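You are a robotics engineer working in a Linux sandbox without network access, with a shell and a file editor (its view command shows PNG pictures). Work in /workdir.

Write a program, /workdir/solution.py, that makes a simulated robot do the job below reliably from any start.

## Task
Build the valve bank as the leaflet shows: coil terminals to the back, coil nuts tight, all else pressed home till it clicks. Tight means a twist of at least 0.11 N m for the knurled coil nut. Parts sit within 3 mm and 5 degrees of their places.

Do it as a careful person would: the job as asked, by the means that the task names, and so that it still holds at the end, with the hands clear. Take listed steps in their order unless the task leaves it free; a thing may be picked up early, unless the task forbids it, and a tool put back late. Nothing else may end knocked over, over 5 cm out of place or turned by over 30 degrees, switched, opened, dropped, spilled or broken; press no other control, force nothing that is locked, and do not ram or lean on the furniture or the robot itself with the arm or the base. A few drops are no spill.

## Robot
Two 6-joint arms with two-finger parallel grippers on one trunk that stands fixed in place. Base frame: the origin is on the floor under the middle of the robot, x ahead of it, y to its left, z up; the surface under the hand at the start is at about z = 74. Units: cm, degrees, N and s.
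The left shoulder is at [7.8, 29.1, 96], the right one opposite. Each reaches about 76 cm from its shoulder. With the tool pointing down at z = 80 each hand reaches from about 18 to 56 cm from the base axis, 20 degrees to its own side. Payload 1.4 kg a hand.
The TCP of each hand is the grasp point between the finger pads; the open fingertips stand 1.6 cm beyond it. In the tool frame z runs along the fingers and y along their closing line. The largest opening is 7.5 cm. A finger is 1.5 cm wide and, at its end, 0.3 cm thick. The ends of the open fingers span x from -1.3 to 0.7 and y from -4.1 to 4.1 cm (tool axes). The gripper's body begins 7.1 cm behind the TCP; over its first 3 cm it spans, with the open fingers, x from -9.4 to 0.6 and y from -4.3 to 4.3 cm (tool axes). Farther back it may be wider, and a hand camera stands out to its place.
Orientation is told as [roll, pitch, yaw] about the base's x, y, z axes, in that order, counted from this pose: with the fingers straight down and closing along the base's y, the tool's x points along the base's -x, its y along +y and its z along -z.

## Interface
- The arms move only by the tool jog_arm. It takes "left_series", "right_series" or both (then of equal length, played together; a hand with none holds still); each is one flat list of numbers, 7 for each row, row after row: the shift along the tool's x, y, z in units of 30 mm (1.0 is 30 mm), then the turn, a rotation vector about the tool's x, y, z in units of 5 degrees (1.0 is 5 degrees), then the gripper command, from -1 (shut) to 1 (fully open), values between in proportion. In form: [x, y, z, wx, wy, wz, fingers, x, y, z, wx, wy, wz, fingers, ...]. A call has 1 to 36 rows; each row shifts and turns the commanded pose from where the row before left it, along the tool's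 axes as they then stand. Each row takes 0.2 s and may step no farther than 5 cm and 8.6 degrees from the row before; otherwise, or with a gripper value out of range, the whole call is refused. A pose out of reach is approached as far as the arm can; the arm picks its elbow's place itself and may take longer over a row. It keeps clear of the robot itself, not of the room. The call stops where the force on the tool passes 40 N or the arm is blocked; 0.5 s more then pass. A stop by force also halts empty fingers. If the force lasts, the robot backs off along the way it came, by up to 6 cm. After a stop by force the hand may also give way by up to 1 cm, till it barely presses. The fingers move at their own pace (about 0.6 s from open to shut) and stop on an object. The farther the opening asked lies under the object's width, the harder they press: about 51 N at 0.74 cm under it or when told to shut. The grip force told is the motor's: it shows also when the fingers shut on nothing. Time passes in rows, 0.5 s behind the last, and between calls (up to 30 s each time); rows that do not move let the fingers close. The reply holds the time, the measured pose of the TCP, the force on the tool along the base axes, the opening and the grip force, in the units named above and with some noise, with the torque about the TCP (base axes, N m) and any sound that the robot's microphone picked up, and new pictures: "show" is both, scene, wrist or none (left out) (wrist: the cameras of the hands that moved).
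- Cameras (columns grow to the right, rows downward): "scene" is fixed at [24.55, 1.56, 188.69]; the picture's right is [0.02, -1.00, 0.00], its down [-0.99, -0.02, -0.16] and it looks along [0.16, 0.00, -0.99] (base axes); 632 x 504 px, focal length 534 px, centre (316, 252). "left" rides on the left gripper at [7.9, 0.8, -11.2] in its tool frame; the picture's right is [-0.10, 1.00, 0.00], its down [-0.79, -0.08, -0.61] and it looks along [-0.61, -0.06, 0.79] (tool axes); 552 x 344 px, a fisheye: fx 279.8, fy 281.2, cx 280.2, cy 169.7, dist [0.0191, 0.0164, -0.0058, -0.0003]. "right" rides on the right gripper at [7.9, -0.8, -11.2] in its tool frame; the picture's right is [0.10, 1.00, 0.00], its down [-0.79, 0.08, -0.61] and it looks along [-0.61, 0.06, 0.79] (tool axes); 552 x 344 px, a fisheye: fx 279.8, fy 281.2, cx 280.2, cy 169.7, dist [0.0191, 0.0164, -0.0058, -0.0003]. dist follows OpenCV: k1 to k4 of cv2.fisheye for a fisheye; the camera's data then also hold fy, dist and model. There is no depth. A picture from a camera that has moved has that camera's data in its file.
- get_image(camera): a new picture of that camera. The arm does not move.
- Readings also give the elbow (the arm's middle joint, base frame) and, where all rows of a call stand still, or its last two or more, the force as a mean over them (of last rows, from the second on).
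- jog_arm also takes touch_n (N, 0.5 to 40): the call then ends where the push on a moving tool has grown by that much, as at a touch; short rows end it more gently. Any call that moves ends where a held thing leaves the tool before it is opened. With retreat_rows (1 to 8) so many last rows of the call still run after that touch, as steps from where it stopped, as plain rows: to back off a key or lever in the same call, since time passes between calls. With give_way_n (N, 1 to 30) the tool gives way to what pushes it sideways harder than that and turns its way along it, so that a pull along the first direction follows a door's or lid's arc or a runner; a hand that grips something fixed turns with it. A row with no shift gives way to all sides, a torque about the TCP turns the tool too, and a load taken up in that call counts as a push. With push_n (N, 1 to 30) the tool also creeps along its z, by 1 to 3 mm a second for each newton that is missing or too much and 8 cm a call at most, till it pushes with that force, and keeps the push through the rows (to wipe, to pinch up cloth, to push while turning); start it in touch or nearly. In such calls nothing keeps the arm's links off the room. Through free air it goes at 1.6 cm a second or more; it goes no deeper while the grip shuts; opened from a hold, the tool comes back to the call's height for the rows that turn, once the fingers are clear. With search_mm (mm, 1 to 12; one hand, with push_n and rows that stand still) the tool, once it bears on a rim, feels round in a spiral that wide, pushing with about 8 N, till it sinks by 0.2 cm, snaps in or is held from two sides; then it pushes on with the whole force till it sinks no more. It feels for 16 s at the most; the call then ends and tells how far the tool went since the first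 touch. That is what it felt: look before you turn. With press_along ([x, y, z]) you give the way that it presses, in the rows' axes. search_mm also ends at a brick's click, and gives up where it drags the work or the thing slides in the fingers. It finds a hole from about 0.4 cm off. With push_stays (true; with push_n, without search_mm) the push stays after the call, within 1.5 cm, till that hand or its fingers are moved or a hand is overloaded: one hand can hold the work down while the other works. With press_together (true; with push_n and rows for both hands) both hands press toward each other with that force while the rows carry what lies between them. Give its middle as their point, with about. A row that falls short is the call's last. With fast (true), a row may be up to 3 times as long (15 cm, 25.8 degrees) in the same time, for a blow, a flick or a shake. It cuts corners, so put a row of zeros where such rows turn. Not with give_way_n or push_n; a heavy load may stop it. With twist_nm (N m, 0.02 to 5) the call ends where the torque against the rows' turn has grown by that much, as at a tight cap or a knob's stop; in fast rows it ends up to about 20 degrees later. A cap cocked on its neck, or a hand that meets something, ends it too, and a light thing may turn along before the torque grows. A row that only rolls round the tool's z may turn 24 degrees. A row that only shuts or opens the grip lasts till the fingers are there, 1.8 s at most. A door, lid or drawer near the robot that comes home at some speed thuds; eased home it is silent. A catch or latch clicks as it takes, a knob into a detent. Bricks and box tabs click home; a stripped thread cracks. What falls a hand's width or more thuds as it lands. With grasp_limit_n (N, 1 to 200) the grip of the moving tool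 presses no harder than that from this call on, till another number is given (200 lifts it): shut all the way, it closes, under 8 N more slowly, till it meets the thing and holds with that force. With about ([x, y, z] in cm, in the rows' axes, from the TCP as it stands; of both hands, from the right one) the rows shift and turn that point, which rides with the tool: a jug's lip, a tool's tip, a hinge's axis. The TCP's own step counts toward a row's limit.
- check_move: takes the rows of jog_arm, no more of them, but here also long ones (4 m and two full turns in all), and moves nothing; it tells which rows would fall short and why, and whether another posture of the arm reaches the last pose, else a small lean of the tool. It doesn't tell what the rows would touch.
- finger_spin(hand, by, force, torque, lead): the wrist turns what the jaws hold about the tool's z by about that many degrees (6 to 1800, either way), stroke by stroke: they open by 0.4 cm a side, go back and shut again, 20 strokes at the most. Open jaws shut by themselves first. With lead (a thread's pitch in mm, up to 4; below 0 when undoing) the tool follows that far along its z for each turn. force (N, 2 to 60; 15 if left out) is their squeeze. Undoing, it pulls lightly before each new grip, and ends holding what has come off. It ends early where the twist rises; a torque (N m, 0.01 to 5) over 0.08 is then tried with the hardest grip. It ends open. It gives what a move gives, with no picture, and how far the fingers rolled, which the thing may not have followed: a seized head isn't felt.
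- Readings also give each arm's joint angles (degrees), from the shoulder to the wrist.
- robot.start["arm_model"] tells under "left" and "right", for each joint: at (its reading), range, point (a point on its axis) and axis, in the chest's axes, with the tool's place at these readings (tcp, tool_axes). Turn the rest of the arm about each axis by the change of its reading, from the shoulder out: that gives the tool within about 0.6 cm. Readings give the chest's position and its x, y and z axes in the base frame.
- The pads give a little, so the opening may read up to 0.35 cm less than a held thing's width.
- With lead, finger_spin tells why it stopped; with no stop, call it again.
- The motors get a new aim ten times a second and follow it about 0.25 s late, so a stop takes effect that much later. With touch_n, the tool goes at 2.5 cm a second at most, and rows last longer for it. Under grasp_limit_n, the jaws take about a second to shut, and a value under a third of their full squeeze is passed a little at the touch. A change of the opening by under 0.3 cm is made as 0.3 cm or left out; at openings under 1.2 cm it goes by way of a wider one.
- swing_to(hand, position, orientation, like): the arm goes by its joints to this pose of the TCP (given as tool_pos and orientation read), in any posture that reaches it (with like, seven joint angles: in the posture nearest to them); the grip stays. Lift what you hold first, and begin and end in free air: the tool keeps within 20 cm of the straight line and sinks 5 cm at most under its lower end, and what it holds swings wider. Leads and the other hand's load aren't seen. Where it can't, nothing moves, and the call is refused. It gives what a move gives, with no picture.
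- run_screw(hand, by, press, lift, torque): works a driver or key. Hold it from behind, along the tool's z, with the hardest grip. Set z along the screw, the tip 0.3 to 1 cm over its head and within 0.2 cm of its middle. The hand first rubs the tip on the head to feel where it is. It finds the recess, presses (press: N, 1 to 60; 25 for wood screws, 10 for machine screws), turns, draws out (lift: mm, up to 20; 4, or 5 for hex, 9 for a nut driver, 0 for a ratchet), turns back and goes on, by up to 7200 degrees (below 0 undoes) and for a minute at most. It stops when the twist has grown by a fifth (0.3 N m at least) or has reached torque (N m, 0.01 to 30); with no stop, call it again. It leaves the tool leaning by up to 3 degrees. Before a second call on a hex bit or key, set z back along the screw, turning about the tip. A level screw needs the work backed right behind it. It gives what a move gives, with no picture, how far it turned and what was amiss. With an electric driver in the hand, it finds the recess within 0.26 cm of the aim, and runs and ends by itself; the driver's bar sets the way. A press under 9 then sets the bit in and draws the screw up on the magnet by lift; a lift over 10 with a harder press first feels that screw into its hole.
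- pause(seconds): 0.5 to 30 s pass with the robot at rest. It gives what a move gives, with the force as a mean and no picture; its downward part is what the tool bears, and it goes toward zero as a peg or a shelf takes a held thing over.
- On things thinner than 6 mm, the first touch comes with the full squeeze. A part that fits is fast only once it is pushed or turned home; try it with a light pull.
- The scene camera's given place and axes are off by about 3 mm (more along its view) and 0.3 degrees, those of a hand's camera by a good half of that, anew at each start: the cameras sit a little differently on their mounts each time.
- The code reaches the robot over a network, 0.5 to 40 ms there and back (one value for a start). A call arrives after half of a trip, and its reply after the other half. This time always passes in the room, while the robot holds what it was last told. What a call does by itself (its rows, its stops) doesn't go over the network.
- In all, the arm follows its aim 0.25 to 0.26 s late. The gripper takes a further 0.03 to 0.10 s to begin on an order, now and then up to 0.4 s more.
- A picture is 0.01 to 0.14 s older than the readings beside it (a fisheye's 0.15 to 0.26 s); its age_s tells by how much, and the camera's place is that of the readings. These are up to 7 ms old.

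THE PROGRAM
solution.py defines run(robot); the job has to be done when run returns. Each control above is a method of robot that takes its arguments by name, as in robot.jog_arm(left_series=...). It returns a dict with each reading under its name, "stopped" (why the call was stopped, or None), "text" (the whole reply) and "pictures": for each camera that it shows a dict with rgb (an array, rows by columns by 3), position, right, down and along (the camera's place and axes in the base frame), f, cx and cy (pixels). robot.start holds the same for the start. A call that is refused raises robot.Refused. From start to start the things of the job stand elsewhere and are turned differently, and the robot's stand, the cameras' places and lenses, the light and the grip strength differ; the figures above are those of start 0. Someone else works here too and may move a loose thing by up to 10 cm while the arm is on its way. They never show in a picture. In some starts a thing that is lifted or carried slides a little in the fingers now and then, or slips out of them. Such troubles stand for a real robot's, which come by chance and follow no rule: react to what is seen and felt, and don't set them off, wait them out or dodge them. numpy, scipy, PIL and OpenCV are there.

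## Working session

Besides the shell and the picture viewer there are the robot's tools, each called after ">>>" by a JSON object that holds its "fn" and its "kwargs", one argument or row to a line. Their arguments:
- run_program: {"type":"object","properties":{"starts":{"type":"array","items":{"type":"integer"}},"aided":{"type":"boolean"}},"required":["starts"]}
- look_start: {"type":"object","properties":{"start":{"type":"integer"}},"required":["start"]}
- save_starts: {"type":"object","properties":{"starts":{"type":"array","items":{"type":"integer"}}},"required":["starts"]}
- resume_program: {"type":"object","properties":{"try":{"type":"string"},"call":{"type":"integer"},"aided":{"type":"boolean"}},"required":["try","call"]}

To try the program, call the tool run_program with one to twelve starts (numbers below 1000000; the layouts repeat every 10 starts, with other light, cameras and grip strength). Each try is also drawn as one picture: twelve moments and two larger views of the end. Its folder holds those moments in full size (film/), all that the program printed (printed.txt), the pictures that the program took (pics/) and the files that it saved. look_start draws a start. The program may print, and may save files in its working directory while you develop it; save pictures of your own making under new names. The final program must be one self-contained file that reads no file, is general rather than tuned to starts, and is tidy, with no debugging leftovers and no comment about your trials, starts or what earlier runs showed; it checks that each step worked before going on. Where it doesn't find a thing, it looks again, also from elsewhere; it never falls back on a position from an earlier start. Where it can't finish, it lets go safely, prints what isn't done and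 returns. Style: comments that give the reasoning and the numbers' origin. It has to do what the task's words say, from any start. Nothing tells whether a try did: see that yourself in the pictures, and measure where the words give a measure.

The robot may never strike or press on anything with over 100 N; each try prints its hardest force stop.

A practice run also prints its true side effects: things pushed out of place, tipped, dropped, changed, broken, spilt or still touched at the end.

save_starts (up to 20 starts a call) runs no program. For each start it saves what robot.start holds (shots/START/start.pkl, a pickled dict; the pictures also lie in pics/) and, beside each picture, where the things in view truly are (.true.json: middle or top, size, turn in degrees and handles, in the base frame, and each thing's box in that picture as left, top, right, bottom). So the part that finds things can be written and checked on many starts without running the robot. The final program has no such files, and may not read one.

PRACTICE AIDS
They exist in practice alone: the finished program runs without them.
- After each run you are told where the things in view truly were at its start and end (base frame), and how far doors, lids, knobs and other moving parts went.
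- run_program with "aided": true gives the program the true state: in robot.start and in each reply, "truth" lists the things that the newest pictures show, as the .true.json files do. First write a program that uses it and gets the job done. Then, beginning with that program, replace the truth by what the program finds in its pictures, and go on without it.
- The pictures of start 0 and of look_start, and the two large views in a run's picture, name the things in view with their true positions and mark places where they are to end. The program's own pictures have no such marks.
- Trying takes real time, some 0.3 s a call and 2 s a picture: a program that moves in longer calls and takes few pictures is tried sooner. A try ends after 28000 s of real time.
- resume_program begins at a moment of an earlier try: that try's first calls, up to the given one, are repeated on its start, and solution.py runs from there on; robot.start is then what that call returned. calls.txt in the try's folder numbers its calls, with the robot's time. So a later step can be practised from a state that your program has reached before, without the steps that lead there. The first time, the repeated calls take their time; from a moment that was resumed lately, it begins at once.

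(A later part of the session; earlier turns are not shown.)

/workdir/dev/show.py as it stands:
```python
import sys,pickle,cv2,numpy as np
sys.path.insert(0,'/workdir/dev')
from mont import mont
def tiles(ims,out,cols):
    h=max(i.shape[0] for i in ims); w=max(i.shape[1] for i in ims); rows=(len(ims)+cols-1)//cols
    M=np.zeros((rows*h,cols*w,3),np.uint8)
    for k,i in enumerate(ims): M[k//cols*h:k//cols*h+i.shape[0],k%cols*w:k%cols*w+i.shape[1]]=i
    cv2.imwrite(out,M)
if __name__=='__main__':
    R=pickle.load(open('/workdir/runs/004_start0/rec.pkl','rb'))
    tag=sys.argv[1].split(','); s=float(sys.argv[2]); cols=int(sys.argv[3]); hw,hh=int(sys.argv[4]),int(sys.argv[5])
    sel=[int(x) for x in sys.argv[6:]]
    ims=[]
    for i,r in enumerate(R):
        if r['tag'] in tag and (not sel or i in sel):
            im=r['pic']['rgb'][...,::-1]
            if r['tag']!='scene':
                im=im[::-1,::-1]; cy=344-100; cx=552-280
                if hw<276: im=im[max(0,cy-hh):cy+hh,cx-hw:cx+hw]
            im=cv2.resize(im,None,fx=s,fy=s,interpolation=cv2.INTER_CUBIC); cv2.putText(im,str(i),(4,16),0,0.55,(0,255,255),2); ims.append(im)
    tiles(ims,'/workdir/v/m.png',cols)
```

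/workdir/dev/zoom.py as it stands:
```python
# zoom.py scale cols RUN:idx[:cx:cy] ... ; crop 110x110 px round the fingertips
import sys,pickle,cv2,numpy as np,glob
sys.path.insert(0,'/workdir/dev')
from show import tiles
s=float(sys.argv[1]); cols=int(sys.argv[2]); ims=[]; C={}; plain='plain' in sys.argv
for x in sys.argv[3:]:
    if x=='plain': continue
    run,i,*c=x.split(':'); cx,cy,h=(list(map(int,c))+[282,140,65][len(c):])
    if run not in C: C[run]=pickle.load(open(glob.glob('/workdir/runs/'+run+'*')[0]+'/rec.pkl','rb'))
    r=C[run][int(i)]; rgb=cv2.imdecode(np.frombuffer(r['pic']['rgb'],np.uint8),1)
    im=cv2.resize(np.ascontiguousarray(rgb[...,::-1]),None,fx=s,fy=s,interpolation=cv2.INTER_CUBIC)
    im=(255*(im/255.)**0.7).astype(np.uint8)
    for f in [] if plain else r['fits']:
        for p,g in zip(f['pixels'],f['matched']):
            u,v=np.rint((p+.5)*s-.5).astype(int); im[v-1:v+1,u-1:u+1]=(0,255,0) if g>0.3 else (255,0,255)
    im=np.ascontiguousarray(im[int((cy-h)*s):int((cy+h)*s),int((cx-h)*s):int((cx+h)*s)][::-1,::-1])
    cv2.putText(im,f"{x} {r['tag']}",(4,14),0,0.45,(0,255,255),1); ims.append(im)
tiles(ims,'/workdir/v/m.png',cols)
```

>>> {"fn": "run_program", "kwargs": {
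  "starts": [2000,2001,2002,2003,2004,2005,2006,2007,2008,2009,2011]
}}

```text
start 2000: the program ran to its end; ended at 3461 s after 2204 calls; force stops 0; side effects: none; picture: runs/039_start2000/film.png
truly, at the start (base frame, cm): plug-on coil middle [54.5, 43.7, 75.3], turned -101.0 degrees; plug-on coil middle [45.0, 22.2, 75.3], turned -78.0 degrees; plug-on coil middle [60.7, 27.3, 75.3], turned -62.0 degrees; plug-on coil middle [64.7, 11.2, 75.3], turned -83.0 degrees; blue bank valve middle [48.6, 28.3, 77.0], turned -121.0 degrees; green bank valve middle [33.7, 29.9, 75.1], turned -97.0 degrees; yellow bank valve middle [63.0, 2.0, 75.1], turned 174.0 degrees; orange bank valve middle [72.4, 33.0, 75.1], turned 80.0 degrees; knurled coil nut middle [37.4, -34.8, 74.6], turned -1.0 degrees; knurled coil nut middle [27.3, -31.9, 74.6], turned -37.0 degrees; knurled coil nut middle [59.4, -18.8, 74.6], turned 147.0 degrees; knurled coil nut middle [42.9, -46.8, 74.6], turned -130.0 degrees; blanking plate middle [43.7, 40.4, 74.9], turned 51.0 degrees; port stopper middle [39.0, -30.4, 74.6], turned -105.0 degrees; port stopper middle [62.7, -32.1, 74.6], turned 152.0 degrees; push-in gauge middle [33.8, -27.3, 76.1], turned 105.0 degrees
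truly, at the end (base frame, cm): plug-on coil middle [51.5, -6.9, 81.7], turned -91.0 degrees; plug-on coil middle [51.5, 7.7, 81.7], turned -89.0 degrees; plug-on coil middle [51.6, -2.1, 81.7], turned -91.0 degrees; plug-on coil middle [51.6, 3.0, 81.7], turned -88.0 degrees; blue bank valve middle [48.5, 7.6, 80.6], turned -90.0 degrees; green bank valve middle [48.5, 2.9, 80.7], turned -90.0 degrees; yellow bank valve middle [48.5, -2.0, 80.6], turned -90.0 degrees; orange bank valve middle [48.5, -6.8, 80.6], turned -91.0 degrees; knurled coil nut middle [50.9, 2.9, 83.6], turned 44.0 degrees; knurled coil nut middle [50.9, -2.0, 83.6], turned -32.0 degrees; knurled coil nut middle [50.9, 7.7, 83.6], turned -124.0 degrees; knurled coil nut middle [50.9, -6.8, 83.6], turned 104.0 degrees; blanking plate middle [48.5, -11.6, 78.5], turned -90.0 degrees; port stopper middle [45.8, -2.0, 80.8], turned -146.0 degrees; port stopper middle [45.8, -6.8, 80.8], turned -97.0 degrees; push-in gauge middle [50.5, 13.0, 78.3], turned 139.0 degrees
orange valve: out of reach
nut on the green valve: the nut does not come tight
stopper in the orange valve: the part or its seat is not in sight
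The valve bank is built.

start 2001: the program ran to its end; ended at 3743 s after 2432 calls; force stops 1, the hardest at 40 N; side effects: none; picture: runs/039_start2001/film.png
truly, at the start (base frame, cm): plug-on coil middle [51.1, 37.2, 75.3], turned -59.0 degrees; plug-on coil middle [49.6, 23.0, 75.3], turned -101.0 degrees; plug-on coil middle [51.2, 27.8, 75.3], turned -88.0 degrees; plug-on coil middle [57.3, 27.7, 75.3], turned -87.0 degrees; blue bank valve middle [38.6, 20.8, 77.0], turned -72.0 degrees; green bank valve middle [43.5, 48.5, 75.1], turned -34.0 degrees; yellow bank valve middle [66.5, 14.7, 75.1], turned -155.0 degrees; orange bank valve middle [57.2, 50.7, 75.1], turned 97.0 degrees; knurled coil nut middle [37.1, -31.8, 74.6], turned -110.0 degrees; knurled coil nut middle [42.1, -5.5, 74.6], turned 158.0 degrees; knurled coil nut middle [29.0, -10.7, 74.6], turned 91.0 degrees; knurled coil nut middle [67.6, -9.3, 74.6], turned 73.0 degrees; blanking plate middle [67.2, -2.7, 74.9], turned -137.0 degrees; port stopper middle [37.6, -46.0, 74.6], turned -17.0 degrees; port stopper middle [50.9, -27.1, 74.6], turned 141.0 degrees; push-in gauge middle [42.8, -16.8, 76.1], turned -178.0 degrees
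truly, at the end (base frame, cm): plug-on coil middle [56.6, -6.9, 81.7], turned -91.0 degrees; plug-on coil middle [56.6, 7.7, 81.7], turned -90.0 degrees; plug-on coil middle [56.6, -2.1, 81.7], turned -91.0 degrees; plug-on coil middle [56.5, 2.9, 81.7], turned -90.0 degrees; blue bank valve middle [53.5, 7.7, 80.7], turned -90.0 degrees; green bank valve middle [53.5, 2.9, 80.7], turned -90.0 degrees; yellow bank valve middle [53.5, -2.0, 80.6], turned -91.0 degrees; orange bank valve middle [53.5, -6.8, 80.6], turned -90.0 degrees; knurled coil nut middle [55.9, -6.8, 83.6], turned -88.0 degrees; knurled coil nut middle [55.9, 7.7, 83.6], turned -158.0 degrees; knurled coil nut middle [55.9, -2.0, 83.6], turned 79.0 degrees; knurled coil nut middle [55.9, 3.0, 83.6], turned 139.0 degrees; blanking plate middle [53.5, -11.6, 78.5], turned -90.0 degrees; port stopper middle [50.8, -6.8, 80.8], turned 154.0 degrees; port stopper middle [50.8, -2.0, 80.8], turned 147.0 degrees; push-in gauge middle [55.5, 13.0, 78.3], turned 176.0 degrees
yellow valve: the part is not where it was
The valve bank is built.

start 2002: the program ran to its end; ended at 3172 s after 2068 calls; force stops 0; side effects: none; picture: runs/039_start2002/film.png
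truly, at the start (base frame, cm): plug-on coil middle [61.8, 33.8, 75.3], turned -115.0 degrees; plug-on coil middle [49.8, 21.0, 75.3], turned -103.0 degrees; plug-on coil middle [55.8, 22.7, 75.3], turned -123.0 degrees; plug-on coil middle [62.6, 12.0, 75.3], turned -96.0 degrees; blue bank valve middle [42.7, 27.9, 77.0], turned -103.0 degrees; green bank valve middle [43.3, 36.5, 75.1], turned -28.0 degrees; yellow bank valve middle [32.4, 14.9, 75.1], turned -135.0 degrees; orange bank valve middle [68.2, 25.3, 75.1], turned -15.0 degrees; knurled coil nut middle [30.7, -38.7, 74.6], turned -94.0 degrees; knurled coil nut middle [57.0, -12.5, 74.6], turned 35.0 degrees; knurled coil nut middle [48.6, -52.8, 74.6], turned -153.0 degrees; knurled coil nut middle [36.7, -27.1, 74.6], turned -111.0 degrees; blanking plate middle [52.5, 46.4, 74.9], turned 150.0 degrees; port stopper middle [62.4, -41.4, 74.6], turned 57.0 degrees; port stopper middle [58.9, -26.3, 74.6], turned -145.0 degrees; push-in gauge middle [56.5, -27.5, 75.5], turned 102.0 degrees
truly, at the end (base frame, cm): plug-on coil middle [51.6, -11.8, 81.7], turned -91.0 degrees; plug-on coil middle [51.5, -2.4, 81.8], turned -92.0 degrees; plug-on coil middle [51.6, -7.0, 81.7], turned -92.0 degrees; plug-on coil middle [51.6, 2.7, 81.7], turned -90.0 degrees; blue bank valve middle [48.5, 2.7, 80.7], turned -90.0 degrees; green bank valve middle [48.5, -2.3, 80.7], turned -90.0 degrees; yellow bank valve middle [48.5, -7.0, 80.6], turned -90.0 degrees; orange bank valve middle [48.5, -11.8, 80.6], turned -90.0 degrees; knurled coil nut middle [50.9, -11.8, 83.6], turned -60.0 degrees; knurled coil nut middle [50.9, 2.7, 83.6], turned 127.0 degrees; knurled coil nut middle [50.9, -7.0, 83.6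], turned 58.0 degrees; knurled coil nut middle [50.8, -2.3, 83.7], turned -56.0 degrees; blanking plate middle [48.5, -16.6, 78.5], turned -90.0 degrees; port stopper middle [45.8, -11.8, 80.8], turned 57.0 degrees; port stopper middle [45.8, -7.0, 80.8], turned 149.0 degrees; push-in gauge middle [50.5, 8.0, 78.3], turned 68.0 degrees
nut on the yellow valve: the part is not where it was
The valve bank is built.

start 2003: the program ran to its end; ended at 3483 s after 2357 calls; force stops 0; side effects: none; picture: runs/039_start2003/film.png
truly, at the start (base frame, cm): plug-on coil middle [43.8, 31.4, 75.3], turned -115.0 degrees; plug-on coil middle [48.0, 38.1, 75.3], turned -102.0 degrees; plug-on coil middle [62.0, 27.4, 75.3], turned -85.0 degrees; plug-on coil middle [58.2, 9.8, 75.3], turned -110.0 degrees; blue bank valve middle [46.3, 25.1, 77.0], turned -60.0 degrees; green bank valve middle [61.3, 51.4, 75.1], turned -179.0 degrees; yellow bank valve middle [33.3, -9.5, 75.1], turned 46.0 degrees; orange bank valve middle [30.5, 33.4, 75.1], turned -114.0 degrees; knurled coil nut middle [63.2, -10.5, 74.6], turned 164.0 degrees; knurled coil nut middle [36.0, -22.0, 74.6], turned 32.0 degrees; knurled coil nut middle [69.1, -34.2, 74.6], turned -28.0 degrees; knurled coil nut middle [46.8, -36.1, 74.6], turned 163.0 degrees; blanking plate middle [55.0, 36.1, 74.9], turned 151.0 degrees; port stopper middle [65.2, -19.1, 74.6], turned -42.0 degrees; port stopper middle [35.8, -36.3, 74.6], turned 145.0 degrees; push-in gauge middle [50.4, -49.3, 76.1], turned 176.0 degrees
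truly, at the end (base frame, cm): plug-on coil middle [51.6, -2.1, 81.7], turned -92.0 degrees; plug-on coil middle [51.6, -6.8, 81.8], turned -90.0 degrees; plug-on coil middle [51.5, 2.8, 81.8], turned -89.0 degrees; plug-on coil middle [51.6, 7.7, 81.7], turned -90.0 degrees; blue bank valve middle [48.5, 7.7, 80.6], turned -90.0 degrees; green bank valve middle [48.5, 2.8, 80.7], turned -90.0 degrees; yellow bank valve middle [48.5, -2.0, 80.6], turned -90.0 degrees; orange bank valve middle [48.5, -6.8, 80.7], turned -90.0 degrees; knurled coil nut middle [50.9, 7.7, 83.6], turned -139.0 degrees; knurled coil nut middle [50.8, 2.7, 83.7], turned 69.0 degrees; knurled coil nut middle [50.9, -6.8, 83.6], turned 50.0 degrees; knurled coil nut middle [50.9, -2.0, 83.6], turned -88.0 degrees; blanking plate middle [48.5, -11.6, 78.5], turned -90.0 degrees; port stopper middle [45.8, -2.0, 80.8], turned -106.0 degrees; port stopper middle [45.8, -6.8, 80.8], turned 160.0 degrees; push-in gauge middle [50.5, 13.0, 78.3], turned -123.0 degrees
The valve bank is built.

start 2004: the program ran to its end; ended at 3786 s after 2442 calls; force stops 2, the hardest at 40 N; side effects: none; picture: runs/039_start2004/film.png
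truly, at the start (base frame, cm): plug-on coil middle [45.2, 43.1, 75.3], turned 35.0 degrees; plug-on coil middle [66.7, 24.1, 75.3], turned -80.0 degrees; plug-on coil middle [54.3, 24.9, 75.3], turned -68.0 degrees; plug-on coil middle [51.1, 18.0, 75.3], turned -108.0 degrees; blue bank valve middle [45.4, 24.6, 77.0], turned -105.0 degrees; green bank valve middle [33.8, 33.7, 75.1], turned 0.0 degrees; yellow bank valve middle [32.7, 11.6, 75.1], turned -121.0 degrees; orange bank valve middle [66.5, 39.1, 75.1], turned 45.0 degrees; knurled coil nut middle [69.8, -45.7, 74.6], turned -45.0 degrees; knurled coil nut middle [40.4, -34.6, 74.6], turned -14.0 degrees; knurled coil nut middle [62.8, -34.0, 74.6], turned -153.0 degrees; knurled coil nut middle [39.2, -16.8, 74.6], turned 49.0 degrees; blanking plate middle [62.1, 12.9, 74.9], turned -71.0 degrees; port stopper middle [67.7, -34.6, 74.6], turned 73.0 degrees; port stopper middle [60.8, -52.8, 74.6], turned 131.0 degrees; push-in gauge middle [45.8, -56.0, 76.1], turned -168.0 degrees
truly, at the end (base frame, cm): plug-on coil middle [51.5, -11.8, 81.7], turned -88.0 degrees; plug-on coil middle [51.6, -6.9, 81.7], turned -85.0 degrees; plug-on coil middle [51.6, -2.3, 81.7], turned -91.0 degrees; plug-on coil middle [51.6, 2.6, 81.7], turned -89.0 degrees; blue bank valve middle [48.5, 2.6, 80.6], turned -90.0 degrees; green bank valve middle [48.5, -2.2, 80.6], turned -91.0 degrees; yellow bank valve middle [48.5, -7.0, 80.6], turned -90.0 degrees; orange bank valve middle [48.5, -11.8, 80.6], turned -90.0 degrees; knurled coil nut middle [50.9, -7.0, 83.6], turned 34.0 degrees; knurled coil nut middle [50.9, -11.8, 83.6], turned 143.0 degrees; knurled coil nut middle [50.9, -2.2, 83.6], turned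 -31.0 degrees; knurled coil nut middle [50.9, 2.6, 83.6], turned 125.0 degrees; blanking plate middle [48.5, -16.6, 78.5], turned -89.0 degrees; port stopper middle [45.8, -7.0, 80.8], turned 88.0 degrees; port stopper middle [45.8, -11.8, 80.8], turned -163.0 degrees; push-in gauge middle [50.5, 8.0, 78.3], turned 38.0 degrees
green valve: the part is not where it was
nut on the yellow valve: the part is not where it was
nut on the yellow valve: the nut does not come tight
gauge: the arm was stopped
The valve bank is built.

start 2005: the program ran to its end; ended at 3021 s after 1970 calls; force stops 0; side effects: none; picture: runs/039_start2005/film.png
truly, at the start (base frame, cm): plug-on coil middle [59.7, 35.2, 75.3], turned -8.0 degrees; plug-on coil middle [60.3, 22.8, 75.3], turned -76.0 degrees; plug-on coil middle [44.0, 27.7, 75.3], turned -81.0 degrees; plug-on coil middle [51.0, 22.1, 75.3], turned -53.0 degrees; blue bank valve middle [36.8, 23.5, 77.0], turned -90.0 degrees; green bank valve middle [57.7, 45.1, 75.1], turned 46.0 degrees; yellow bank valve middle [36.3, -1.6, 75.1], turned -20.0 degrees; orange bank valve middle [33.7, 35.1, 75.1], turned -2.0 degrees; knurled coil nut middle [63.2, -40.7, 74.6], turned -123.0 degrees; knurled coil nut middle [63.3, -35.7, 74.6], turned 58.0 degrees; knurled coil nut middle [57.0, -28.5, 74.6], turned -67.0 degrees; knurled coil nut middle [34.4, -30.7, 74.6], turned 175.0 degrees; blanking plate middle [33.0, 12.1, 74.9], turned 57.0 degrees; port stopper middle [57.2, -16.7, 74.6], turned -93.0 degrees; port stopper middle [37.3, -20.3, 74.6], turned -71.0 degrees; push-in gauge middle [59.4, 0.4, 76.1], turned -179.0 degrees
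truly, at the end (base frame, cm): plug-on coil middle [51.6, -11.7, 81.7], turned -91.0 degrees; plug-on coil middle [51.6, -2.3, 81.7], turned -91.0 degrees; plug-on coil middle [51.6, -7.0, 81.7], turned -90.0 degrees; plug-on coil middle [51.5, 2.6, 81.8], turned -89.0 degrees; blue bank valve middle [48.5, 2.6, 80.7], turned -90.0 degrees; green bank valve middle [48.5, -2.2, 80.7], turned -90.0 degrees; yellow bank valve middle [48.5, -7.0, 80.6], turned -90.0 degrees; orange bank valve middle [48.5, -11.8, 80.6], turned -90.0 degrees; knurled coil nut middle [50.9, -11.8, 83.6], turned 28.0 degrees; knurled coil nut middle [50.9, -7.0, 83.6], turned -131.0 degrees; knurled coil nut middle [50.8, 2.7, 83.7], turned 62.0 degrees; knurled coil nut middle [50.9, -2.2, 83.6], turned 15.0 degrees; blanking plate middle [48.5, -16.6, 78.5], turned -90.0 degrees; port stopper middle [45.8, -7.0, 80.8], turned 150.0 degrees; port stopper middle [45.8, -11.8, 80.8], turned -161.0 degrees; push-in gauge middle [50.5, 8.0, 78.3], turned -130.0 degrees
The valve bank is built.

start 2006: the program ran to its end; ended at 2898 s after 1836 calls; force stops 0; side effects: none; picture: runs/039_start2006/film.png
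truly, at the start (base frame, cm): plug-on coil middle [66.1, 22.6, 75.3], turned -87.0 degrees; plug-on coil middle [56.2, 22.9, 75.3], turned -110.0 degrees; plug-on coil middle [48.6, 7.2, 75.3], turned -111.0 degrees; plug-on coil middle [65.2, 6.1, 75.3], turned -61.0 degrees; blue bank valve middle [37.5, 2.0, 77.0], turned -106.0 degrees; green bank valve middle [40.9, 28.0, 75.1], turned 80.0 degrees; yellow bank valve middle [63.0, -3.9, 75.1], turned -66.0 degrees; orange bank valve middle [42.5, 16.3, 77.0], turned -117.0 degrees; knurled coil nut middle [37.8, -14.8, 74.6], turned -75.0 degrees; knurled coil nut middle [34.0, -48.8, 74.6], turned 84.0 degrees; knurled coil nut middle [37.4, -24.3, 74.6], turned -151.0 degrees; knurled coil nut middle [37.6, -29.6, 74.6], turned -17.0 degrees; blanking plate middle [60.0, 29.8, 74.9], turned 124.0 degrees; port stopper middle [63.2, -54.8, 74.6], turned 101.0 degrees; port stopper middle [39.6, -40.9, 74.6], turned -64.0 degrees; push-in gauge middle [34.0, -41.9, 76.1], turned -158.0 degrees
truly, at the end (base frame, cm): plug-on coil middle [51.6, -21.9, 81.7], turned -89.0 degrees; plug-on coil middle [51.5, -17.1, 81.7], turned -90.0 degrees; plug-on coil middle [51.6, -7.5, 81.7], turned -89.0 degrees; plug-on coil middle [51.6, -12.2, 81.7], turned -90.0 degrees; blue bank valve middle [48.5, -7.5, 80.6], turned -90.0 degrees; green bank valve middle [48.5, -12.2, 80.6], turned -90.0 degrees; yellow bank valve middle [48.5, -17.0, 80.7], turned -90.0 degrees; orange bank valve middle [48.5, -21.8, 80.6], turned -90.0 degrees; knurled coil nut middle [50.9, -7.5, 83.6], turned 72.0 degrees; knurled coil nut middle [50.9, -21.8, 83.6], turned 104.0 degrees; knurled coil nut middle [50.9, -12.2, 83.6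], turned -36.0 degrees; knurled coil nut middle [50.9, -17.0, 83.6], turned 109.0 degrees; blanking plate middle [48.5, -26.6, 78.5], turned -90.0 degrees; port stopper middle [45.8, -21.8, 80.8], turned -115.0 degrees; port stopper middle [45.8, -17.0, 80.8], turned 105.0 degrees; push-in gauge middle [50.5, -2.0, 78.3], turned 43.0 degrees
The valve bank is built.

start 2007: the program ran to its end; ended at 7691 s after 4053 calls; force stops 1, the hardest at 40 N; side effects: none; picture: runs/039_start2007/film.png
truly, at the start (base frame, cm): plug-on coil middle [66.7, 18.8, 75.3], turned -96.0 degrees; plug-on coil middle [64.9, 12.3, 75.3], turned -94.0 degrees; plug-on coil middle [52.3, 15.1, 75.3], turned -108.0 degrees; plug-on coil middle [60.4, -5.4, 75.3], turned -53.0 degrees; blue bank valve middle [38.1, 9.2, 77.0], turned -67.0 degrees; green bank valve middle [45.8, 32.3, 75.1], turned 88.0 degrees; yellow bank valve middle [73.0, 10.4, 75.1], turned 22.0 degrees; orange bank valve middle [75.8, 24.8, 75.1], turned 165.0 degrees; knurled coil nut middle [44.9, -38.5, 74.6], turned 45.0 degrees; knurled coil nut middle [57.5, -36.1, 74.6], turned -45.0 degrees; knurled coil nut middle [33.0, -54.9, 74.6], turned 104.0 degrees; knurled coil nut middle [38.9, -38.7, 74.6], turned -142.0 degrees; blanking plate middle [61.5, -18.4, 74.9], turned -63.0 degrees; port stopper middle [64.2, -41.4, 74.6], turned -115.0 degrees; port stopper middle [69.4, -57.6, 74.6], turned -12.0 degrees; push-in gauge middle [41.6, -31.8, 76.1], turned -174.0 degrees
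truly, at the end (base frame, cm): plug-on coil middle [51.5, -21.9, 81.8], turned -91.0 degrees; plug-on coil middle [51.6, -17.0, 81.7], turned -90.0 degrees; plug-on coil middle [51.6, -12.1, 81.7], turned -90.0 degrees; plug-on coil middle [51.6, -7.4, 81.7], turned -90.0 degrees; blue bank valve middle [48.5, -7.4, 80.6], turned -90.0 degrees; green bank valve middle [48.5, -12.1, 80.6], turned -90.0 degrees; yellow bank valve middle [48.5, -17.0, 80.6], turned -90.0 degrees; orange bank valve middle [48.5, -21.9, 80.7], turned -90.0 degrees; knurled coil nut middle [50.9, -12.1, 83.6], turned -57.0 degrees; knurled coil nut middle [50.9, -7.5, 83.6], turned 57.0 degrees; knurled coil nut middle [50.9, -21.9, 83.6], turned -39.0 degrees; knurled coil nut middle [50.9, -17.0, 83.6], turned 106.0 degrees; blanking plate middle [48.5, -26.6, 78.5], turned -90.0 degrees; port stopper middle [45.8, -17.0, 80.8], turned 121.0 degrees; port stopper middle [45.8, -21.8, 80.8], turned -107.0 degrees; push-in gauge middle [39.0, -31.0, 76.0], turned -106.0 degrees
blue valve: a finger has landed on something
blue valve: a finger has landed on something
gauge: the part is not where it was
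gauge: it is nowhere to be seen
gauge: it is nowhere to be seen
gauge: the part is not where it was
gauge: it is nowhere to be seen
gauge: it is nowhere to be seen
gauge: it is nowhere to be seen
gauge: it is nowhere to be seen
nipple: the part does not find its seat
gauge: it is nowhere to be seen
gauge: it is nowhere to be seen
gauge: it is nowhere to be seen
gauge: it is nowhere to be seen
Not done: gauge

start 2008: the program ran to its end; ended at 3783 s after 2278 calls; force stops 1, the hardest at 40 N; side effects: none; picture: runs/039_start2008/film.png
truly, at the start (base frame, cm): plug-on coil middle [44.2, 21.0, 75.3], turned 136.0 degrees; plug-on coil middle [49.8, 13.5, 75.3], turned 78.0 degrees; plug-on coil middle [61.6, 12.0, 75.3], turned -91.0 degrees; plug-on coil middle [57.8, 7.3, 75.3], turned -83.0 degrees; blue bank valve middle [64.1, 21.0, 75.1], turned -26.0 degrees; green bank valve middle [45.8, 34.8, 75.1], turned 166.0 degrees; yellow bank valve middle [30.7, -6.7, 75.1], turned -76.0 degrees; orange bank valve middle [29.0, 29.4, 75.1], turned -15.0 degrees; knurled coil nut middle [39.0, -17.9, 74.6], turned 80.0 degrees; knurled coil nut middle [39.6, -64.1, 74.6], turned 138.0 degrees; knurled coil nut middle [40.0, -28.2, 74.6], turned -110.0 degrees; knurled coil nut middle [70.7, -55.9, 74.6], turned -69.0 degrees; blanking plate middle [68.9, 7.2, 74.9], turned 176.0 degrees; port stopper middle [55.1, -63.4, 74.6], turned -9.0 degrees; port stopper middle [63.6, -55.7, 74.6], turned -21.0 degrees; push-in gauge middle [58.3, -33.3, 76.1], turned 57.0 degrees
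truly, at the end (base frame, cm): plug-on coil middle [51.6, -16.8, 81.7], turned -85.0 degrees; plug-on coil middle [51.6, -7.5, 81.7], turned -92.0 degrees; plug-on coil middle [51.6, -12.2, 81.7], turned -90.0 degrees; plug-on coil middle [51.6, -21.8, 81.7], turned -90.0 degrees; blue bank valve middle [48.5, -7.4, 80.6], turned -90.0 degrees; green bank valve middle [48.5, -12.2, 80.7], turned -90.0 degrees; yellow bank valve middle [48.5, -16.9, 80.6], turned -90.0 degrees; orange bank valve middle [48.5, -21.8, 80.6], turned -90.0 degrees; knurled coil nut middle [50.9, -7.5, 83.6], turned 178.0 degrees; knurled coil nut middle [50.9, -21.8, 83.6], turned -89.0 degrees; knurled coil nut middle [50.9, -12.2, 83.6], turned 35.0 degrees; knurled coil nut middle [50.9, -16.9, 83.6], turned 109.0 degrees; blanking plate middle [48.5, -26.6, 78.5], turned -89.0 degrees; port stopper middle [45.8, -21.8, 80.8], turned -93.0 degrees; port stopper middle [45.8, -16.9, 80.8], turned 130.0 degrees; push-in gauge middle [50.5, -2.0, 78.3], turned 56.0 degrees
orange valve: the part slipped out of the fingers
coil on the blue valve: a finger has landed on something
stopper in the yellow valve: the part or its seat is not in sight
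The valve bank is built.

start 2009: the program ran to its end; ended at 3114 s after 2001 calls; force stops 0; side effects: none; picture: runs/039_start2009/film.png
truly, at the start (base frame, cm): plug-on coil middle [40.9, 25.9, 75.3], turned 143.0 degrees; plug-on coil middle [43.4, 14.5, 75.3], turned -87.0 degrees; plug-on coil middle [56.1, 10.0, 75.3], turned -106.0 degrees; plug-on coil middle [59.0, 1.3, 75.3], turned 114.0 degrees; blue bank valve middle [47.5, 9.2, 77.0], turned -91.0 degrees; green bank valve middle [49.0, 25.7, 75.1], turned -93.0 degrees; yellow bank valve middle [62.1, -18.6, 75.1], turned 51.0 degrees; orange bank valve middle [31.9, 27.9, 75.1], turned 35.0 degrees; knurled coil nut middle [34.3, -32.6, 74.6], turned -53.0 degrees; knurled coil nut middle [61.1, -27.7, 74.6], turned 146.0 degrees; knurled coil nut middle [41.9, -49.9, 74.6], turned -129.0 degrees; knurled coil nut middle [47.6, -69.4, 74.6], turned 30.0 degrees; blanking plate middle [71.7, 26.4, 74.9], turned -10.0 degrees; port stopper middle [63.0, -35.5, 74.6], turned -116.0 degrees; port stopper middle [41.1, -28.3, 74.6], turned 53.0 degrees; push-in gauge middle [36.5, -58.0, 76.1], turned -126.0 degrees
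truly, at the end (base frame, cm): plug-on coil middle [51.6, -21.9, 81.7], turned -90.0 degrees; plug-on coil middle [51.6, -17.0, 81.7], turned -90.0 degrees; plug-on coil middle [51.5, -7.4, 81.7], turned -91.0 degrees; plug-on coil middle [51.6, -12.3, 81.7], turned -92.0 degrees; blue bank valve middle [48.5, -7.4, 80.6], turned -90.0 degrees; green bank valve middle [48.5, -12.2, 80.6], turned -90.0 degrees; yellow bank valve middle [48.5, -17.0, 80.6], turned -90.0 degrees; orange bank valve middle [48.5, -21.8, 80.6], turned -91.0 degrees; knurled coil nut middle [50.9, -12.2, 83.6], turned 47.0 degrees; knurled coil nut middle [50.9, -7.4, 83.6], turned -145.0 degrees; knurled coil nut middle [50.9, -17.0, 83.6], turned -108.0 degrees; knurled coil nut middle [50.9, -21.8, 83.6], turned 138.0 degrees; blanking plate middle [48.5, -26.6, 78.5], turned -90.0 degrees; port stopper middle [45.8, -21.8, 80.8], turned -9.0 degrees; port stopper middle [45.8, -17.0, 80.8], turned 143.0 degrees; push-in gauge middle [50.5, -2.0, 78.3], turned -40.0 degrees
The valve bank is built.

start 2011: the program ran to its end; ended at 4452 s after 2666 calls; force stops 1, the hardest at 40 N; side effects: none; picture: runs/039_start2011/film.png
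truly, at the start (base frame, cm): plug-on coil middle [51.1, 37.2, 75.3], turned -59.0 degrees; plug-on coil middle [49.6, 23.0, 75.3], turned -101.0 degrees; plug-on coil middle [51.2, 27.8, 75.3], turned -88.0 degrees; plug-on coil middle [57.3, 27.7, 75.3], turned -87.0 degrees; blue bank valve middle [38.6, 20.8, 77.0], turned -72.0 degrees; green bank valve middle [43.5, 48.5, 75.1], turned -34.0 degrees; yellow bank valve middle [66.5, 14.7, 75.1], turned -155.0 degrees; orange bank valve middle [57.2, 50.7, 75.1], turned 97.0 degrees; knurled coil nut middle [37.1, -31.8, 74.6], turned -110.0 degrees; knurled coil nut middle [42.1, -5.5, 74.6], turned 158.0 degrees; knurled coil nut middle [29.0, -10.7, 74.6], turned 91.0 degrees; knurled coil nut middle [67.6, -9.3, 74.6], turned 73.0 degrees; blanking plate middle [67.2, -2.7, 74.9], turned -137.0 degrees; port stopper middle [37.6, -46.0, 74.6], turned -17.0 degrees; port stopper middle [50.9, -27.1, 74.6], turned 141.0 degrees; push-in gauge middle [42.8, -16.8, 76.1], turned -178.0 degrees
truly, at the end (base frame, cm): plug-on coil middle [56.6, -6.9, 81.7], turned -91.0 degrees; plug-on coil middle [57.3, 7.6, 81.8], turned -92.0 degrees; plug-on coil middle [56.6, -2.1, 81.7], turned -91.0 degrees; plug-on coil middle [56.6, 2.9, 81.7], turned -91.0 degrees; blue bank valve middle [54.1, 7.6, 81.3], turned -91.0 degrees; green bank valve middle [53.5, 2.9, 80.7], turned -90.0 degrees; yellow bank valve middle [53.5, -2.0, 80.6], turned -91.0 degrees; orange bank valve middle [53.5, -6.8, 80.6], turned -90.0 degrees; knurled coil nut middle [55.9, -2.0, 83.6], turned -57.0 degrees; knurled coil nut middle [57.1, 7.6, 83.8], turned -162.0 degrees; knurled coil nut middle [55.9, 3.0, 83.6], turned -87.0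 degrees; knurled coil nut middle [55.9, -6.8, 83.6], turned -56.0 degrees; blanking plate middle [53.5, -11.6, 78.5], turned -90.0 degrees; port stopper middle [50.8, -6.8, 80.8], turned 137.0 degrees; port stopper middle [50.8, -2.0, 80.8], turned -148.0 degrees; push-in gauge middle [55.5, 13.0, 78.3], turned 164.0 degrees
blue valve: a finger has landed on something
blue valve: the part has swung in the fingers
nut on the orange valve: no hand can take it
nut on the orange valve: the fingers missed the part
nut on the orange valve: the part is not where it was
nut on the orange valve: the nut is upside down
The valve bank is built.
```

```bash
cd /workdir; cp -r src dev/src_v11; python3 dev/st.py 039_ | fold -w 230 | head -120
```

```text
## 039_start2000
pre: | stock [('blue': | blue: R43 L30 L10! | green: L-30 L20! | yellow: L-30 L20! | orange: L40 <out of reach> L50 R20! | plate: L0 R10! | coil blue: L10+ | coil green: L20+ | coil yellow: L30+ | coil orange: L40+ | nut blue: R40
+(12) | nut green: R30+(9) <nut does not c>tt(5) | nut yellow: R20+(14) | nut orange: R20+(12) | stopper yellow: R10 L50s! | stopper orange: R30 R40 <or its seat is> R50! | back silencer: R30 R-30+t | front silencer: R0 R-30! | ga
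uge: L40! | nipple: R-30+t
## 039_start2001
pre: | stock [('blue': | blue: drag drag L36 R45 drag R30 L20! | green: L-30 L20! | yellow: <is not where i> L40 R-30 L30! | orange: L50 R20! | plate: R20! | coil blue: L30+ | coil green: L30+ | coil yellow: L40s+ | coil orange: L
50+ | nut blue: L30+(14) | nut green: L30+(17) | nut yellow: R30+(17) | nut orange: R30+(16) | stopper yellow: R10 R50! | stopper orange: R40+t | back silencer: R-30+t | front silencer: R40 R-30! | gauge: L30! | nipple: R-30+t
## 039_start2002
pre: | stock [('blue': | blue: R35 blk R15 R20 L20! | green: L40 L20! | yellow: L-30 R20s! | orange: L40 R20s! | plate: L10 R20! | coil blue: L30+ | coil green: L30+ | coil yellow: L40+ | coil orange: L50+ | nut blue: L20+(14) | n
ut green: R30+(16) | nut yellow: <is not where i> R20+(15) | nut orange: R20+(15) | stopper yellow: R30 R40! | stopper orange: R35 R50! | back silencer: R0 R-30+t | front silencer: R10 R-30! | gauge: L23! | nipple: R-30+t
## 039_start2003
pre: | stock [('blue': | blue: L20 R42 L10! | green: L30 L-40 L20! | yellow: R0 L-30 L20! | orange: L-30 R20s! | plate: L0 R20! | coil blue: L10+ | coil green: L20+ | coil yellow: L30+ | coil orange: L40+ | nut blue: R40+(12) | nu
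t green: R30+(19) | nut yellow: R30+(15) | nut orange: R40xx+(14) | stopper yellow: R40 L50! | stopper orange: R10 R50! | back silencer: R0 R-30! | front silencer: R28s! | gauge: R50+t | nipple: R-30+t
## 039_start2004
pre: | stock [('blue': | blue: R30 L20s! | green: <is not where i> L0 L-30 L20s! | yellow: L-40 R20! | orange: L50 R20! | plate: L30 R10! | coil blue: L20+ | coil green: L30+ | coil yellow: L40+ | coil orange: L0 R10+ | nut blue: 
L30+(15) | nut green: R30+(16) | nut yellow: <is not where i> R40xxxx+(2) <nut does not c>tt(12) | nut orange: R10+(12) | stopper yellow: R40 R50! | stopper orange: R30 L50+t | back silencer: R-30! | front silencer: R28s! | gauge:
 R30sx <arm was stoppe> L0! | nipple: R10 R-30+ttt
## 039_start2005
pre: | stock [('blue': | blue: R20 L10! | green: L50 L20! | yellow: L50 R20! | orange: L0 L-40 R20! | plate: R10! | coil blue: L20+ | coil green: L30+ | coil yellow: L40+ | coil orange: L50+ | nut blue: R30+(17) | nut green: R20+(
15) | nut yellow: R30+(13) | nut orange: R30+(12) | stopper yellow: R-10 R50! | stopper orange: L50+t | back silencer: R-30! | front silencer: R-30! | gauge: L30! | nipple: R-30+t
## 039_start2006
pre: | stock [('blue': | blue: R30 L36 R10! | green: L40 R20! | yellow: L40 R20! | orange: L10 R20! | plate: L30 R10! | coil blue: R30+ | coil green: R10+ | coil yellow: L20 R10+ | coil orange: L40 R10+ | nut blue: R20+(12) | nut 
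green: R10+(12) | nut yellow: R10+(12) | nut orange: R10+(12) | stopper yellow: R50! | stopper orange: R40 R50! | back silencer: R28 R-30+t | front silencer: R40s! | gauge: R20! | nipple: R30 R-30!
## 039_start2007
pre: | stock [('blue': | blue: <a finger has l> <a finger has l> R20 R30 drag R10! | green: L40 R20! | yellow: L50 R20! | orange: drag L40 L-30 R20! | plate: R10! | coil blue: R10+ | coil green: L50+t | coil yellow: L30 R10+ | coi
l orange: L30 R10+ | nut blue: R20+(13) | nut green: R10+(12) | nut yellow: R10+(12) | nut orange: R10+(12) | stopper yellow: R30 R50! | stopper orange: R40! | back silencer: R40s! | front silencer: R-30! | gauge: <is not where i>
 <it is nowhere > <it is nowhere > <is not where i> <it is nowhere > <it is nowhere > <it is nowhere > <it is nowhere > | nipple: R-30sxsxsxsxsx <does not find > R-30! <it is nowhere > <it is nowhere > <it is nowhere > <it is nowh
ere >
## 039_start2008
pre: | stock [('blue': | blue: blk L30 drag drag L40 R10s! | green: L0 L50 R20! | yellow: L50 R20s! | orange: L20 <slipped out of> L20 L40 R20s! | plate: L0 R10! | coil blue: <a finger has l> L0 R20+ | coil green: R20+ | coil yell
ow: L0 R10+ | coil orange: L-40 L50 R10+ | nut blue: R20+(14) | nut green: R20+(12) | nut yellow: R40+(12) | nut orange: R10+(12) | stopper yellow: R40 <or its seat is> R50! | stopper orange: R40! | back silencer: R20 R-30! | fron
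t silencer: R10 R-30! | gauge: R20! | nipple: R10 R-30sxsxs+t
## 039_start2009
pre: | stock [('blue': | blue: drag R30 L30s! | green: L40 R20! | yellow: R30 R20! | orange: L0 L-40 R20! | plate: L0 R10! | coil blue: L40+ | coil green: R10+ | coil yellow: R30+ | coil orange: L0 R10+ | nut blue: R20+(12) | nut 
green: R10+(12) | nut yellow: R10+(12) | nut orange: R30+(12) | stopper yellow: R50! | stopper orange: R-30 R50! | back silencer: R30 R-30! | front silencer: R10 R-30! | gauge: R20! | nipple: R10 R-30!
## 039_start2011
pre: | stock [('blue': | blue: drag drag drag <a finger has l> L52 <has swung in f> R45 L20! | green: L-30 L20! | yellow: L-30 L-30 L30! | orange: L50 R20! | plate: L-40+t | coil blue: L30+ | coil green: L40+ | coil yellow: L40+ |
 coil orange: L50+ | nut blue: L30+(14) | nut green: L30+(16) | nut yellow: R30+(16) | nut orange: <no hand can ta> R52 <fingers missed> drag <is not where i> R30 <nut is upside > L50 L-30+(15)tttttt | stopper yellow: R10 L50! | s
topper orange: R40+t | back silencer: R-30s! | front silencer: R40 R-30! | gauge: L30! | nipple: R-30+t
```

```bash
cd /workdir; grep -n "tilt\|inspect\|!!\|=====\|SNAG" runs/039_start2011/log.txt | cut -c1-200 | tail -70
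```

```text
63:===== stock [('blue valve', [38.6, 21.1], 0), ('green valve', [43.6, 48.9], 1), ('yellow valve', [66.5, 15.0], 1), ('orange valve', [57.4, 51.0], 1), ('gauge', [42.8, -16.3], 0), ('plate', [67.2, -
64:===== blue valve 100.1 110.0 157
253:   !! ['stopped in row 1 (left hand): the force on the tool passed its limit at 40 N (the readings are from after the stop); the commanded pose is now the measured one']
256:SNAG blue valve Snag('a finger has landed on something') ['bring_forward', 'make_way', 'fetch', 'grasp']
331:SNAG blue valve Snag('the part has swung in the fingers') ['bring_forward', 'make_way', 'fetch', 'set_down']
447:   !! ['heard: snap']
456:===== green valve 675.0 622.6 808
529:   !! ['heard: snap']
536:===== yellow valve 775.3 622.6 879
697:   !! ['heard: snap']
705:===== orange valve 966.2 622.6 990
789:   !! ['heard: snap']
797:===== plate 1036.4 1098.1 1066
925:   !! ['stopped in row 2 (left hand): the arm was blocked; the commanded pose is now the measured one']
953:   !! ['heard: snap']
959:===== coil on the blue valve 1256.5 1291.4 1154
1025:===== coil on the green valve 1358.5 1307.0 1190
1110:===== coil on the yellow valve 1439.8 1307.0 1242
1180:===== coil on the orange valve 1493.2 1307.0 1274
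1238:   !! ['stopped in row 2 (left hand): the arm was blocked; the commanded pose is now the measured one']
1251:===== nut on the blue valve 1549.0 1307.0 1305
1490:   !! ['stopped in row 12 (left hand): the torque grew by the amount asked; the commanded pose is now the measured one']
1509:   !! ['stopped in row 3 (left hand): the torque grew by the amount asked; the commanded pose is now the measured one']
1516:===== nut on the green valve 1939.2 1307.0 1457
1737:   !! ['stopped in row 6 (left hand): the torque grew by the amount asked; the commanded pose is now the measured one']
1754:   !! ['stopped in row 3 (left hand): the torque grew by the amount asked; the commanded pose is now the measured one']
1761:===== nut on the yellow valve 2338.2 1307.0 1613
2019:   !! ['stopped in row 4 (right hand): the torque grew by the amount asked; the commanded pose is now the measured one']
2038:   !! ['stopped in row 3 (right hand): the torque grew by the amount asked; the commanded pose is now the measured one']
2045:===== nut on the orange valve 2349.7 2797.2 1793
2070:SNAG nut on the orange valve Snag('no hand can take it') ['attempt', '<lambda>', 'place', 'make_way']
2116:   !! ['stopped in row 3 (right hand): the held thing left the tool; the commanded pose is now the measured one']
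2118:SNAG nut on the orange valve Snag('the fingers missed the part') ['place', 'make_way', 'fetch', 'grasp']
2170:SNAG nut on the orange valve Snag('the part is not where it was') ['<lambda>', 'place', 'fetch', 'grasp']
2220:SNAG nut on the orange valve Snag('the nut is upside down') ['<lambda>', 'place', 'insert', 'offer']
2327:   !! ['heard: pop']
2512:   !! ['stopped in row 18 (right hand): the torque grew by the amount asked; the commanded pose is now the measured one']
2525:   !! ['stopped in row 3 (right hand): the torque grew by the amount asked; the commanded pose is now the measured one']
2556:   !! ['stopped in row 1 (right hand): the arm was blocked (hand on something outside); the commanded pose is now the measured one']
2581:   !! ['stopped in row 2 (right hand): the arm was blocked (hand on something outside); the commanded pose is now the measured one']
2617:   !! ['stopped in row 2 (right hand): the arm was blocked (hand on something outside); the commanded pose is now the measured one']
2643:   !! ['stopped in row 2 (right hand): the arm was blocked (hand on something outside); the commanded pose is now the measured one']
2673:   !! ['stopped in row 2 (right hand): the arm was blocked (hand on something outside); the commanded pose is now the measured one']
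2698:   !! ['stopped in row 2 (right hand): the arm was blocked (hand on something outside); the commanded pose is now the measured one']
2705:===== stopper in the yellow valve 3295.5 3851.4 2366
2769:   !! ['heard: snap', 'stopped in row 2 (left hand): the arm was blocked; the commanded pose is now the measured one']
2777:===== stopper in the orange valve 3945.8 3894.9 2406
2875:   !! ['heard: snap']
2883:===== back silencer 3958.5 4074.9 2464
2930:   !! ['the right tool went since the first touch: [-0.01, 0.12, -1.06]', 'stopped in row 6 (right hand): it sank and bears again, or is held from two sides; the commanded pose is now the measure
2933:   !! ['heard: snap', 'stopped in row 2 (right hand): the arm was blocked; the commanded pose is now the measured one']
2940:===== front silencer 3958.5 4134.4 2493
3010:   !! ['heard: snap']
3018:===== gauge 3958.5 4223.6 2534
3073:   !! ['heard: snap']
3080:===== nipple 4292.9 4232.8 2564
3134:   !! ['stopped in row 2 (right hand): the arm was blocked; the commanded pose is now the measured one']
3164:   !! ['heard: snap']
3171:    look 327 inspect 4417.1
3173:    tilt blue valve 0.5 0.0 []
3174:    look 328 inspect 4421.1
3176:    tilt green valve 0.83 1.81 []
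3177:    look 329 inspect 4439.3
3179:    tilt yellow valve 0.8 0.76 []
3180:    look 330 inspect 4443.5
3182:    tilt orange valve 0.78 0.73 []
```

```bash
cd /workdir; sed -n 2220,2345p runs/039_start2011/log.txt | grep -v 'poise\|pulse\|obs\|rest \|held ' | cut -c1-200; python3 dev/zoom.py 1 2 039_start2011:327 039_start2011:328 plain
```

```text
SNAG nut on the orange valve Snag('the nut is upside down') ['<lambda>', 'place', 'insert', 'offer']
    look 222 insert nut on the orange valve 3128.3
      lower 1.53 2.14 [ 0.1   0.53 -0.02 -0.01 -0.1   0.01] [-2.12  1.47]
    look 223 survey
   found gauge [ 42.85 -16.31  76.09] clear 0
   found silencer [ 45.25 -26.04  74.88] clear 0
   found silencer [ 68.95 -25.14  74.88] kept 0
   found nipple [ 33.25 -18.67  74.87] clear 0
   found stopper [ 51.06 -26.74  74.63] clear 0
   found stopper [ 37.7  -45.47  74.63] clear 0
   found nut [35.96  0.93 74.61] kept 2
    look 224 check nut on the orange valve 3156.5
    look 225 check nut on the orange valve 3162.2
    look 226 check nut on the orange valve 3169.8
    off nut on the orange valve None []
   later silencer [ 68.95 -25.14  74.88] 3.29
   pick nut L [35.96  0.93 74.61] lean 50.0 yaw 31.31 w 2.05 $ 2.48 37.33 False False
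    look 227 pick nut 3191.8
      find nut [ 0.15 -0.31  0.  ] 2
   pick nut L [36.18  0.66 74.61] lean 50.0 yaw 38.86 w 2.05 $ 2.48 37.33 False False
    look 228 pick nut 3196.1
      lower 1.44 2.1 [-0.1   1.11 -0.04 -0.04  0.44  0.02] [-2.01  1.73]
      touch True 0.04 0.12
    grasp nut width 1.93 2.05 57.0 [ 0.06  0.03 -0.1  -1.68  1.54  0.21]
    look 229 pick nut 3205.6
      collar 0.65 0.38 -0.03
    look 230 put 3215.2
      lower 1.63 2.45 [-0.03  2.02 -0.18  0.02 -0.91 -0.  ] [-1.96  1.67]
   pick nut L [35.65  0.15 75.  ] lean -30.0 yaw -120.57 w 2.05 $ 1.78 6.82 True False
    look 231 pick nut 3235.2
      find nut [-0.15  0.15  0.  ] 1
   pick nut L [35.54  0.52 75.  ] lean -30.0 yaw -120.99 w 2.05 $ 1.78 6.82 True False
    look 232 pick nut 3239.6
      lower 1.44 2.12 [-0.07  1.31 -0.52  0.47  0.47 -0.02] [-1.92  1.59]
      touch True 0.21 0.1
    grasp nut width 1.95 2.05 57.1 [ 0.05 -0.07  0.06 -0.96  0.12  0.36]
    look 233 pick nut 3247.0
      collar 0.67 0.7 -0.01
    look 234 insert nut on the orange valve 3256.9
      collar 0.87 0.66 -0.01
      lower 1.57 1.51 [ 0.04  1.81  0.02  0.1  -0.06 -0.1 ] [-1.92  1.59]
    look 235 insert nut on the orange valve 3265.5
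    look 236 insert nut on the orange valve 3268.1
    entry 2 [ 0.03  0.    0.45 -0.51 -0.62  0.94]
      lower 1.64 1.58 [-0.01  0.61  0.06 -0.36  0.11 -0.13] [-1.92  1.59]
      press 3 [56.24 -6.37 83.64] [1.9, -0.9, 6.5] 1.95  
      press 5 [56.21 -6.57 83.65] [1.8, -2.1, 8.0] 1.95  
   !! ['heard: pop']
      pull 45.78 -0.12 [  0.04  -0.14   0.49  -0.8    1.06 -90.89] [-5.1, 1.0, -6.7]
    pressed nut on the orange valve True False [  0.04  -0.14   0.49  -0.8    1.06 -90.89]
    look 237 check nut on the orange valve 3282.6
      fitted nut on the orange valve 0.49 51 [-0.03  0.    0.45  0.07 -0.62 -0.  ]
    off nut on the orange valve [-0.03  0.    0.45  0.07 -0.62 -0.  ] []
    stroke 9.51 120.0 40.0 90.0
    look 238 screw 3307.1
```

View /workdir/v/m.png

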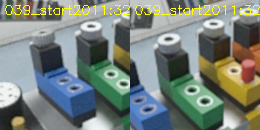

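```bash
cd /workdir; grep -n "gauge" runs/039_start2007/log.txt | cut -c1-170 | head -70; grep -h "  off .*None" runs/03[89]_*/log.txt | sort | uniq -c
```

```text
6:   found gauge [ 41.27 -31.27  76.09] clear 0
43:   found gauge [ 41.27 -31.27  76.09] clear 0
64:===== stock [('blue valve', [37.6, 9.6], 0), ('green valve', [45.2, 32.7], 1), ('yellow valve', [72.3, 10.9], 1), ('orange valve', [75.2, 25.2], 1), ('gauge', [41.3, -
101:   found gauge [ 41.27 -31.27  76.09] clear 0
145:   found gauge [ 41.27 -31.27  76.09] clear 0
272:   found gauge [ 41.27 -31.27  76.09] clear 0
582:   found gauge [ 41.27 -31.27  76.09] clear 0
2270:===== gauge 1370.2 3034.7 1871
2271:   pick gauge R [ 41.26 -31.31  76.09] lean 20.0 yaw 0.0 w 3.9 $ 0.11 1.32 True False
2272:    look 240 pick gauge 3042.5
2277:      find gauge [-1.97  1.69 -0.  ] 1
2280:    look 241 confirm gauge 3047.1
2286:      find gauge [-1.97  0.84 -0.  ] 3
2289:    look 242 confirm gauge 3053.4
2294:      find gauge [-1.97  1.41 -0.  ] 1
2297:    look 243 confirm gauge 3062.0
2302:      find gauge [-1.97  1.41 -0.  ] 1
2305:   confirm gauge [ 41.26 -31.31  76.09] False
2306:SNAG gauge Snag('the part is not where it was') ['<lambda>', 'place', 'fetch', 'approach']
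2308:   found gauge [ 38.01 -30.63  76.09] faint 3
2310:    look 245 confirm gauge 3078.5
2316:      find gauge [ 0.56  0.28 -0.  ] 3
2319:    look 246 confirm gauge 3084.9
2324:      find gauge [ 0.28  0.56 -0.  ] 3
2327:    look 247 confirm gauge 3093.7
2333:      find gauge [ 0.56 -0.28 -0.  ] 3
2336:   confirm gauge [ 37.82 -30.51  76.09] False
2337:    look 248 hunt gauge 3101.6
2338:   seen gauge False 0.0
2339:   seen gauge False 0.0
2340:    look 249 hunt gauge 3105.6
2342:   seen gauge [ 73.8  -40.31  75.51] 0.0
2343:   seen gauge False 0.0
2344:    look 250 hunt gauge 3109.2
2345:   seen gauge False 0.0
2346:   seen gauge False 0.0
2347:    look 251 hunt gauge 3113.3
2348:   seen gauge False 0.0
2349:   seen gauge False 0.0
2350:    look 252 hunt gauge 3117.6
2351:   seen gauge False 0.0
2352:    look 253 hunt gauge 3123.8
2356:   seen gauge [ 38.29 -30.35  76.09] 0.48
2357:    look 254 confirm gauge 3127.7
2362:      find gauge [0. 0. 0.] 3
2365:    look 255 confirm gauge 3133.8
2370:      find gauge [0.   0.56 0.  ] 3
2373:    look 256 confirm gauge 3142.6
2378:      find gauge [ 0.   -0.28  0.  ] 3
2381:   confirm gauge [ 38.29 -30.35  76.09] False
2385:   seen gauge [ 38.25 -30.39  76.09] 0.51
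2386:    look 257 hunt gauge 3150.8
2388:   seen gauge [46.1  -2.41 79.11] 0.3
2389:   seen gauge False 0.0
2390:    look 258 hunt gauge 3164.0
2391:    look 259 hunt gauge 3185.2
2393:   seen gauge [46.44  0.38 76.69] 0.11
2397:   seen gauge [44.38 -0.63 76.09] 0.04
2398:    look 260 hunt gauge 3203.1
2399:    look 261 hunt gauge 3219.1
2401:   seen gauge [35.74 40.28 75.95] 0.0
2402:   seen gauge False 0.0
2403:    look 262 hunt gauge 3233.9
2405:   seen gauge [ 44.89 -33.61  75.95] 0.1
2406:   seen gauge False 0.0
2407:    look 263 hunt gauge 3247.8
2408:    look 264 hunt gauge 3260.1
2409:    look 265 hunt gauge 3276.3
2412:   seen gauge [56.21  2.41 75.51] 0.01
2413:    look 266 hunt gauge 3295.9
      1     off back silencer None []
      1     off blue valve None []
      1     off gauge None []
      1     off nipple None []
      5     off nut on the orange valve None []
      3     off stopper in the orange valve None []
      1     off stopper in the yellow valve None []
```

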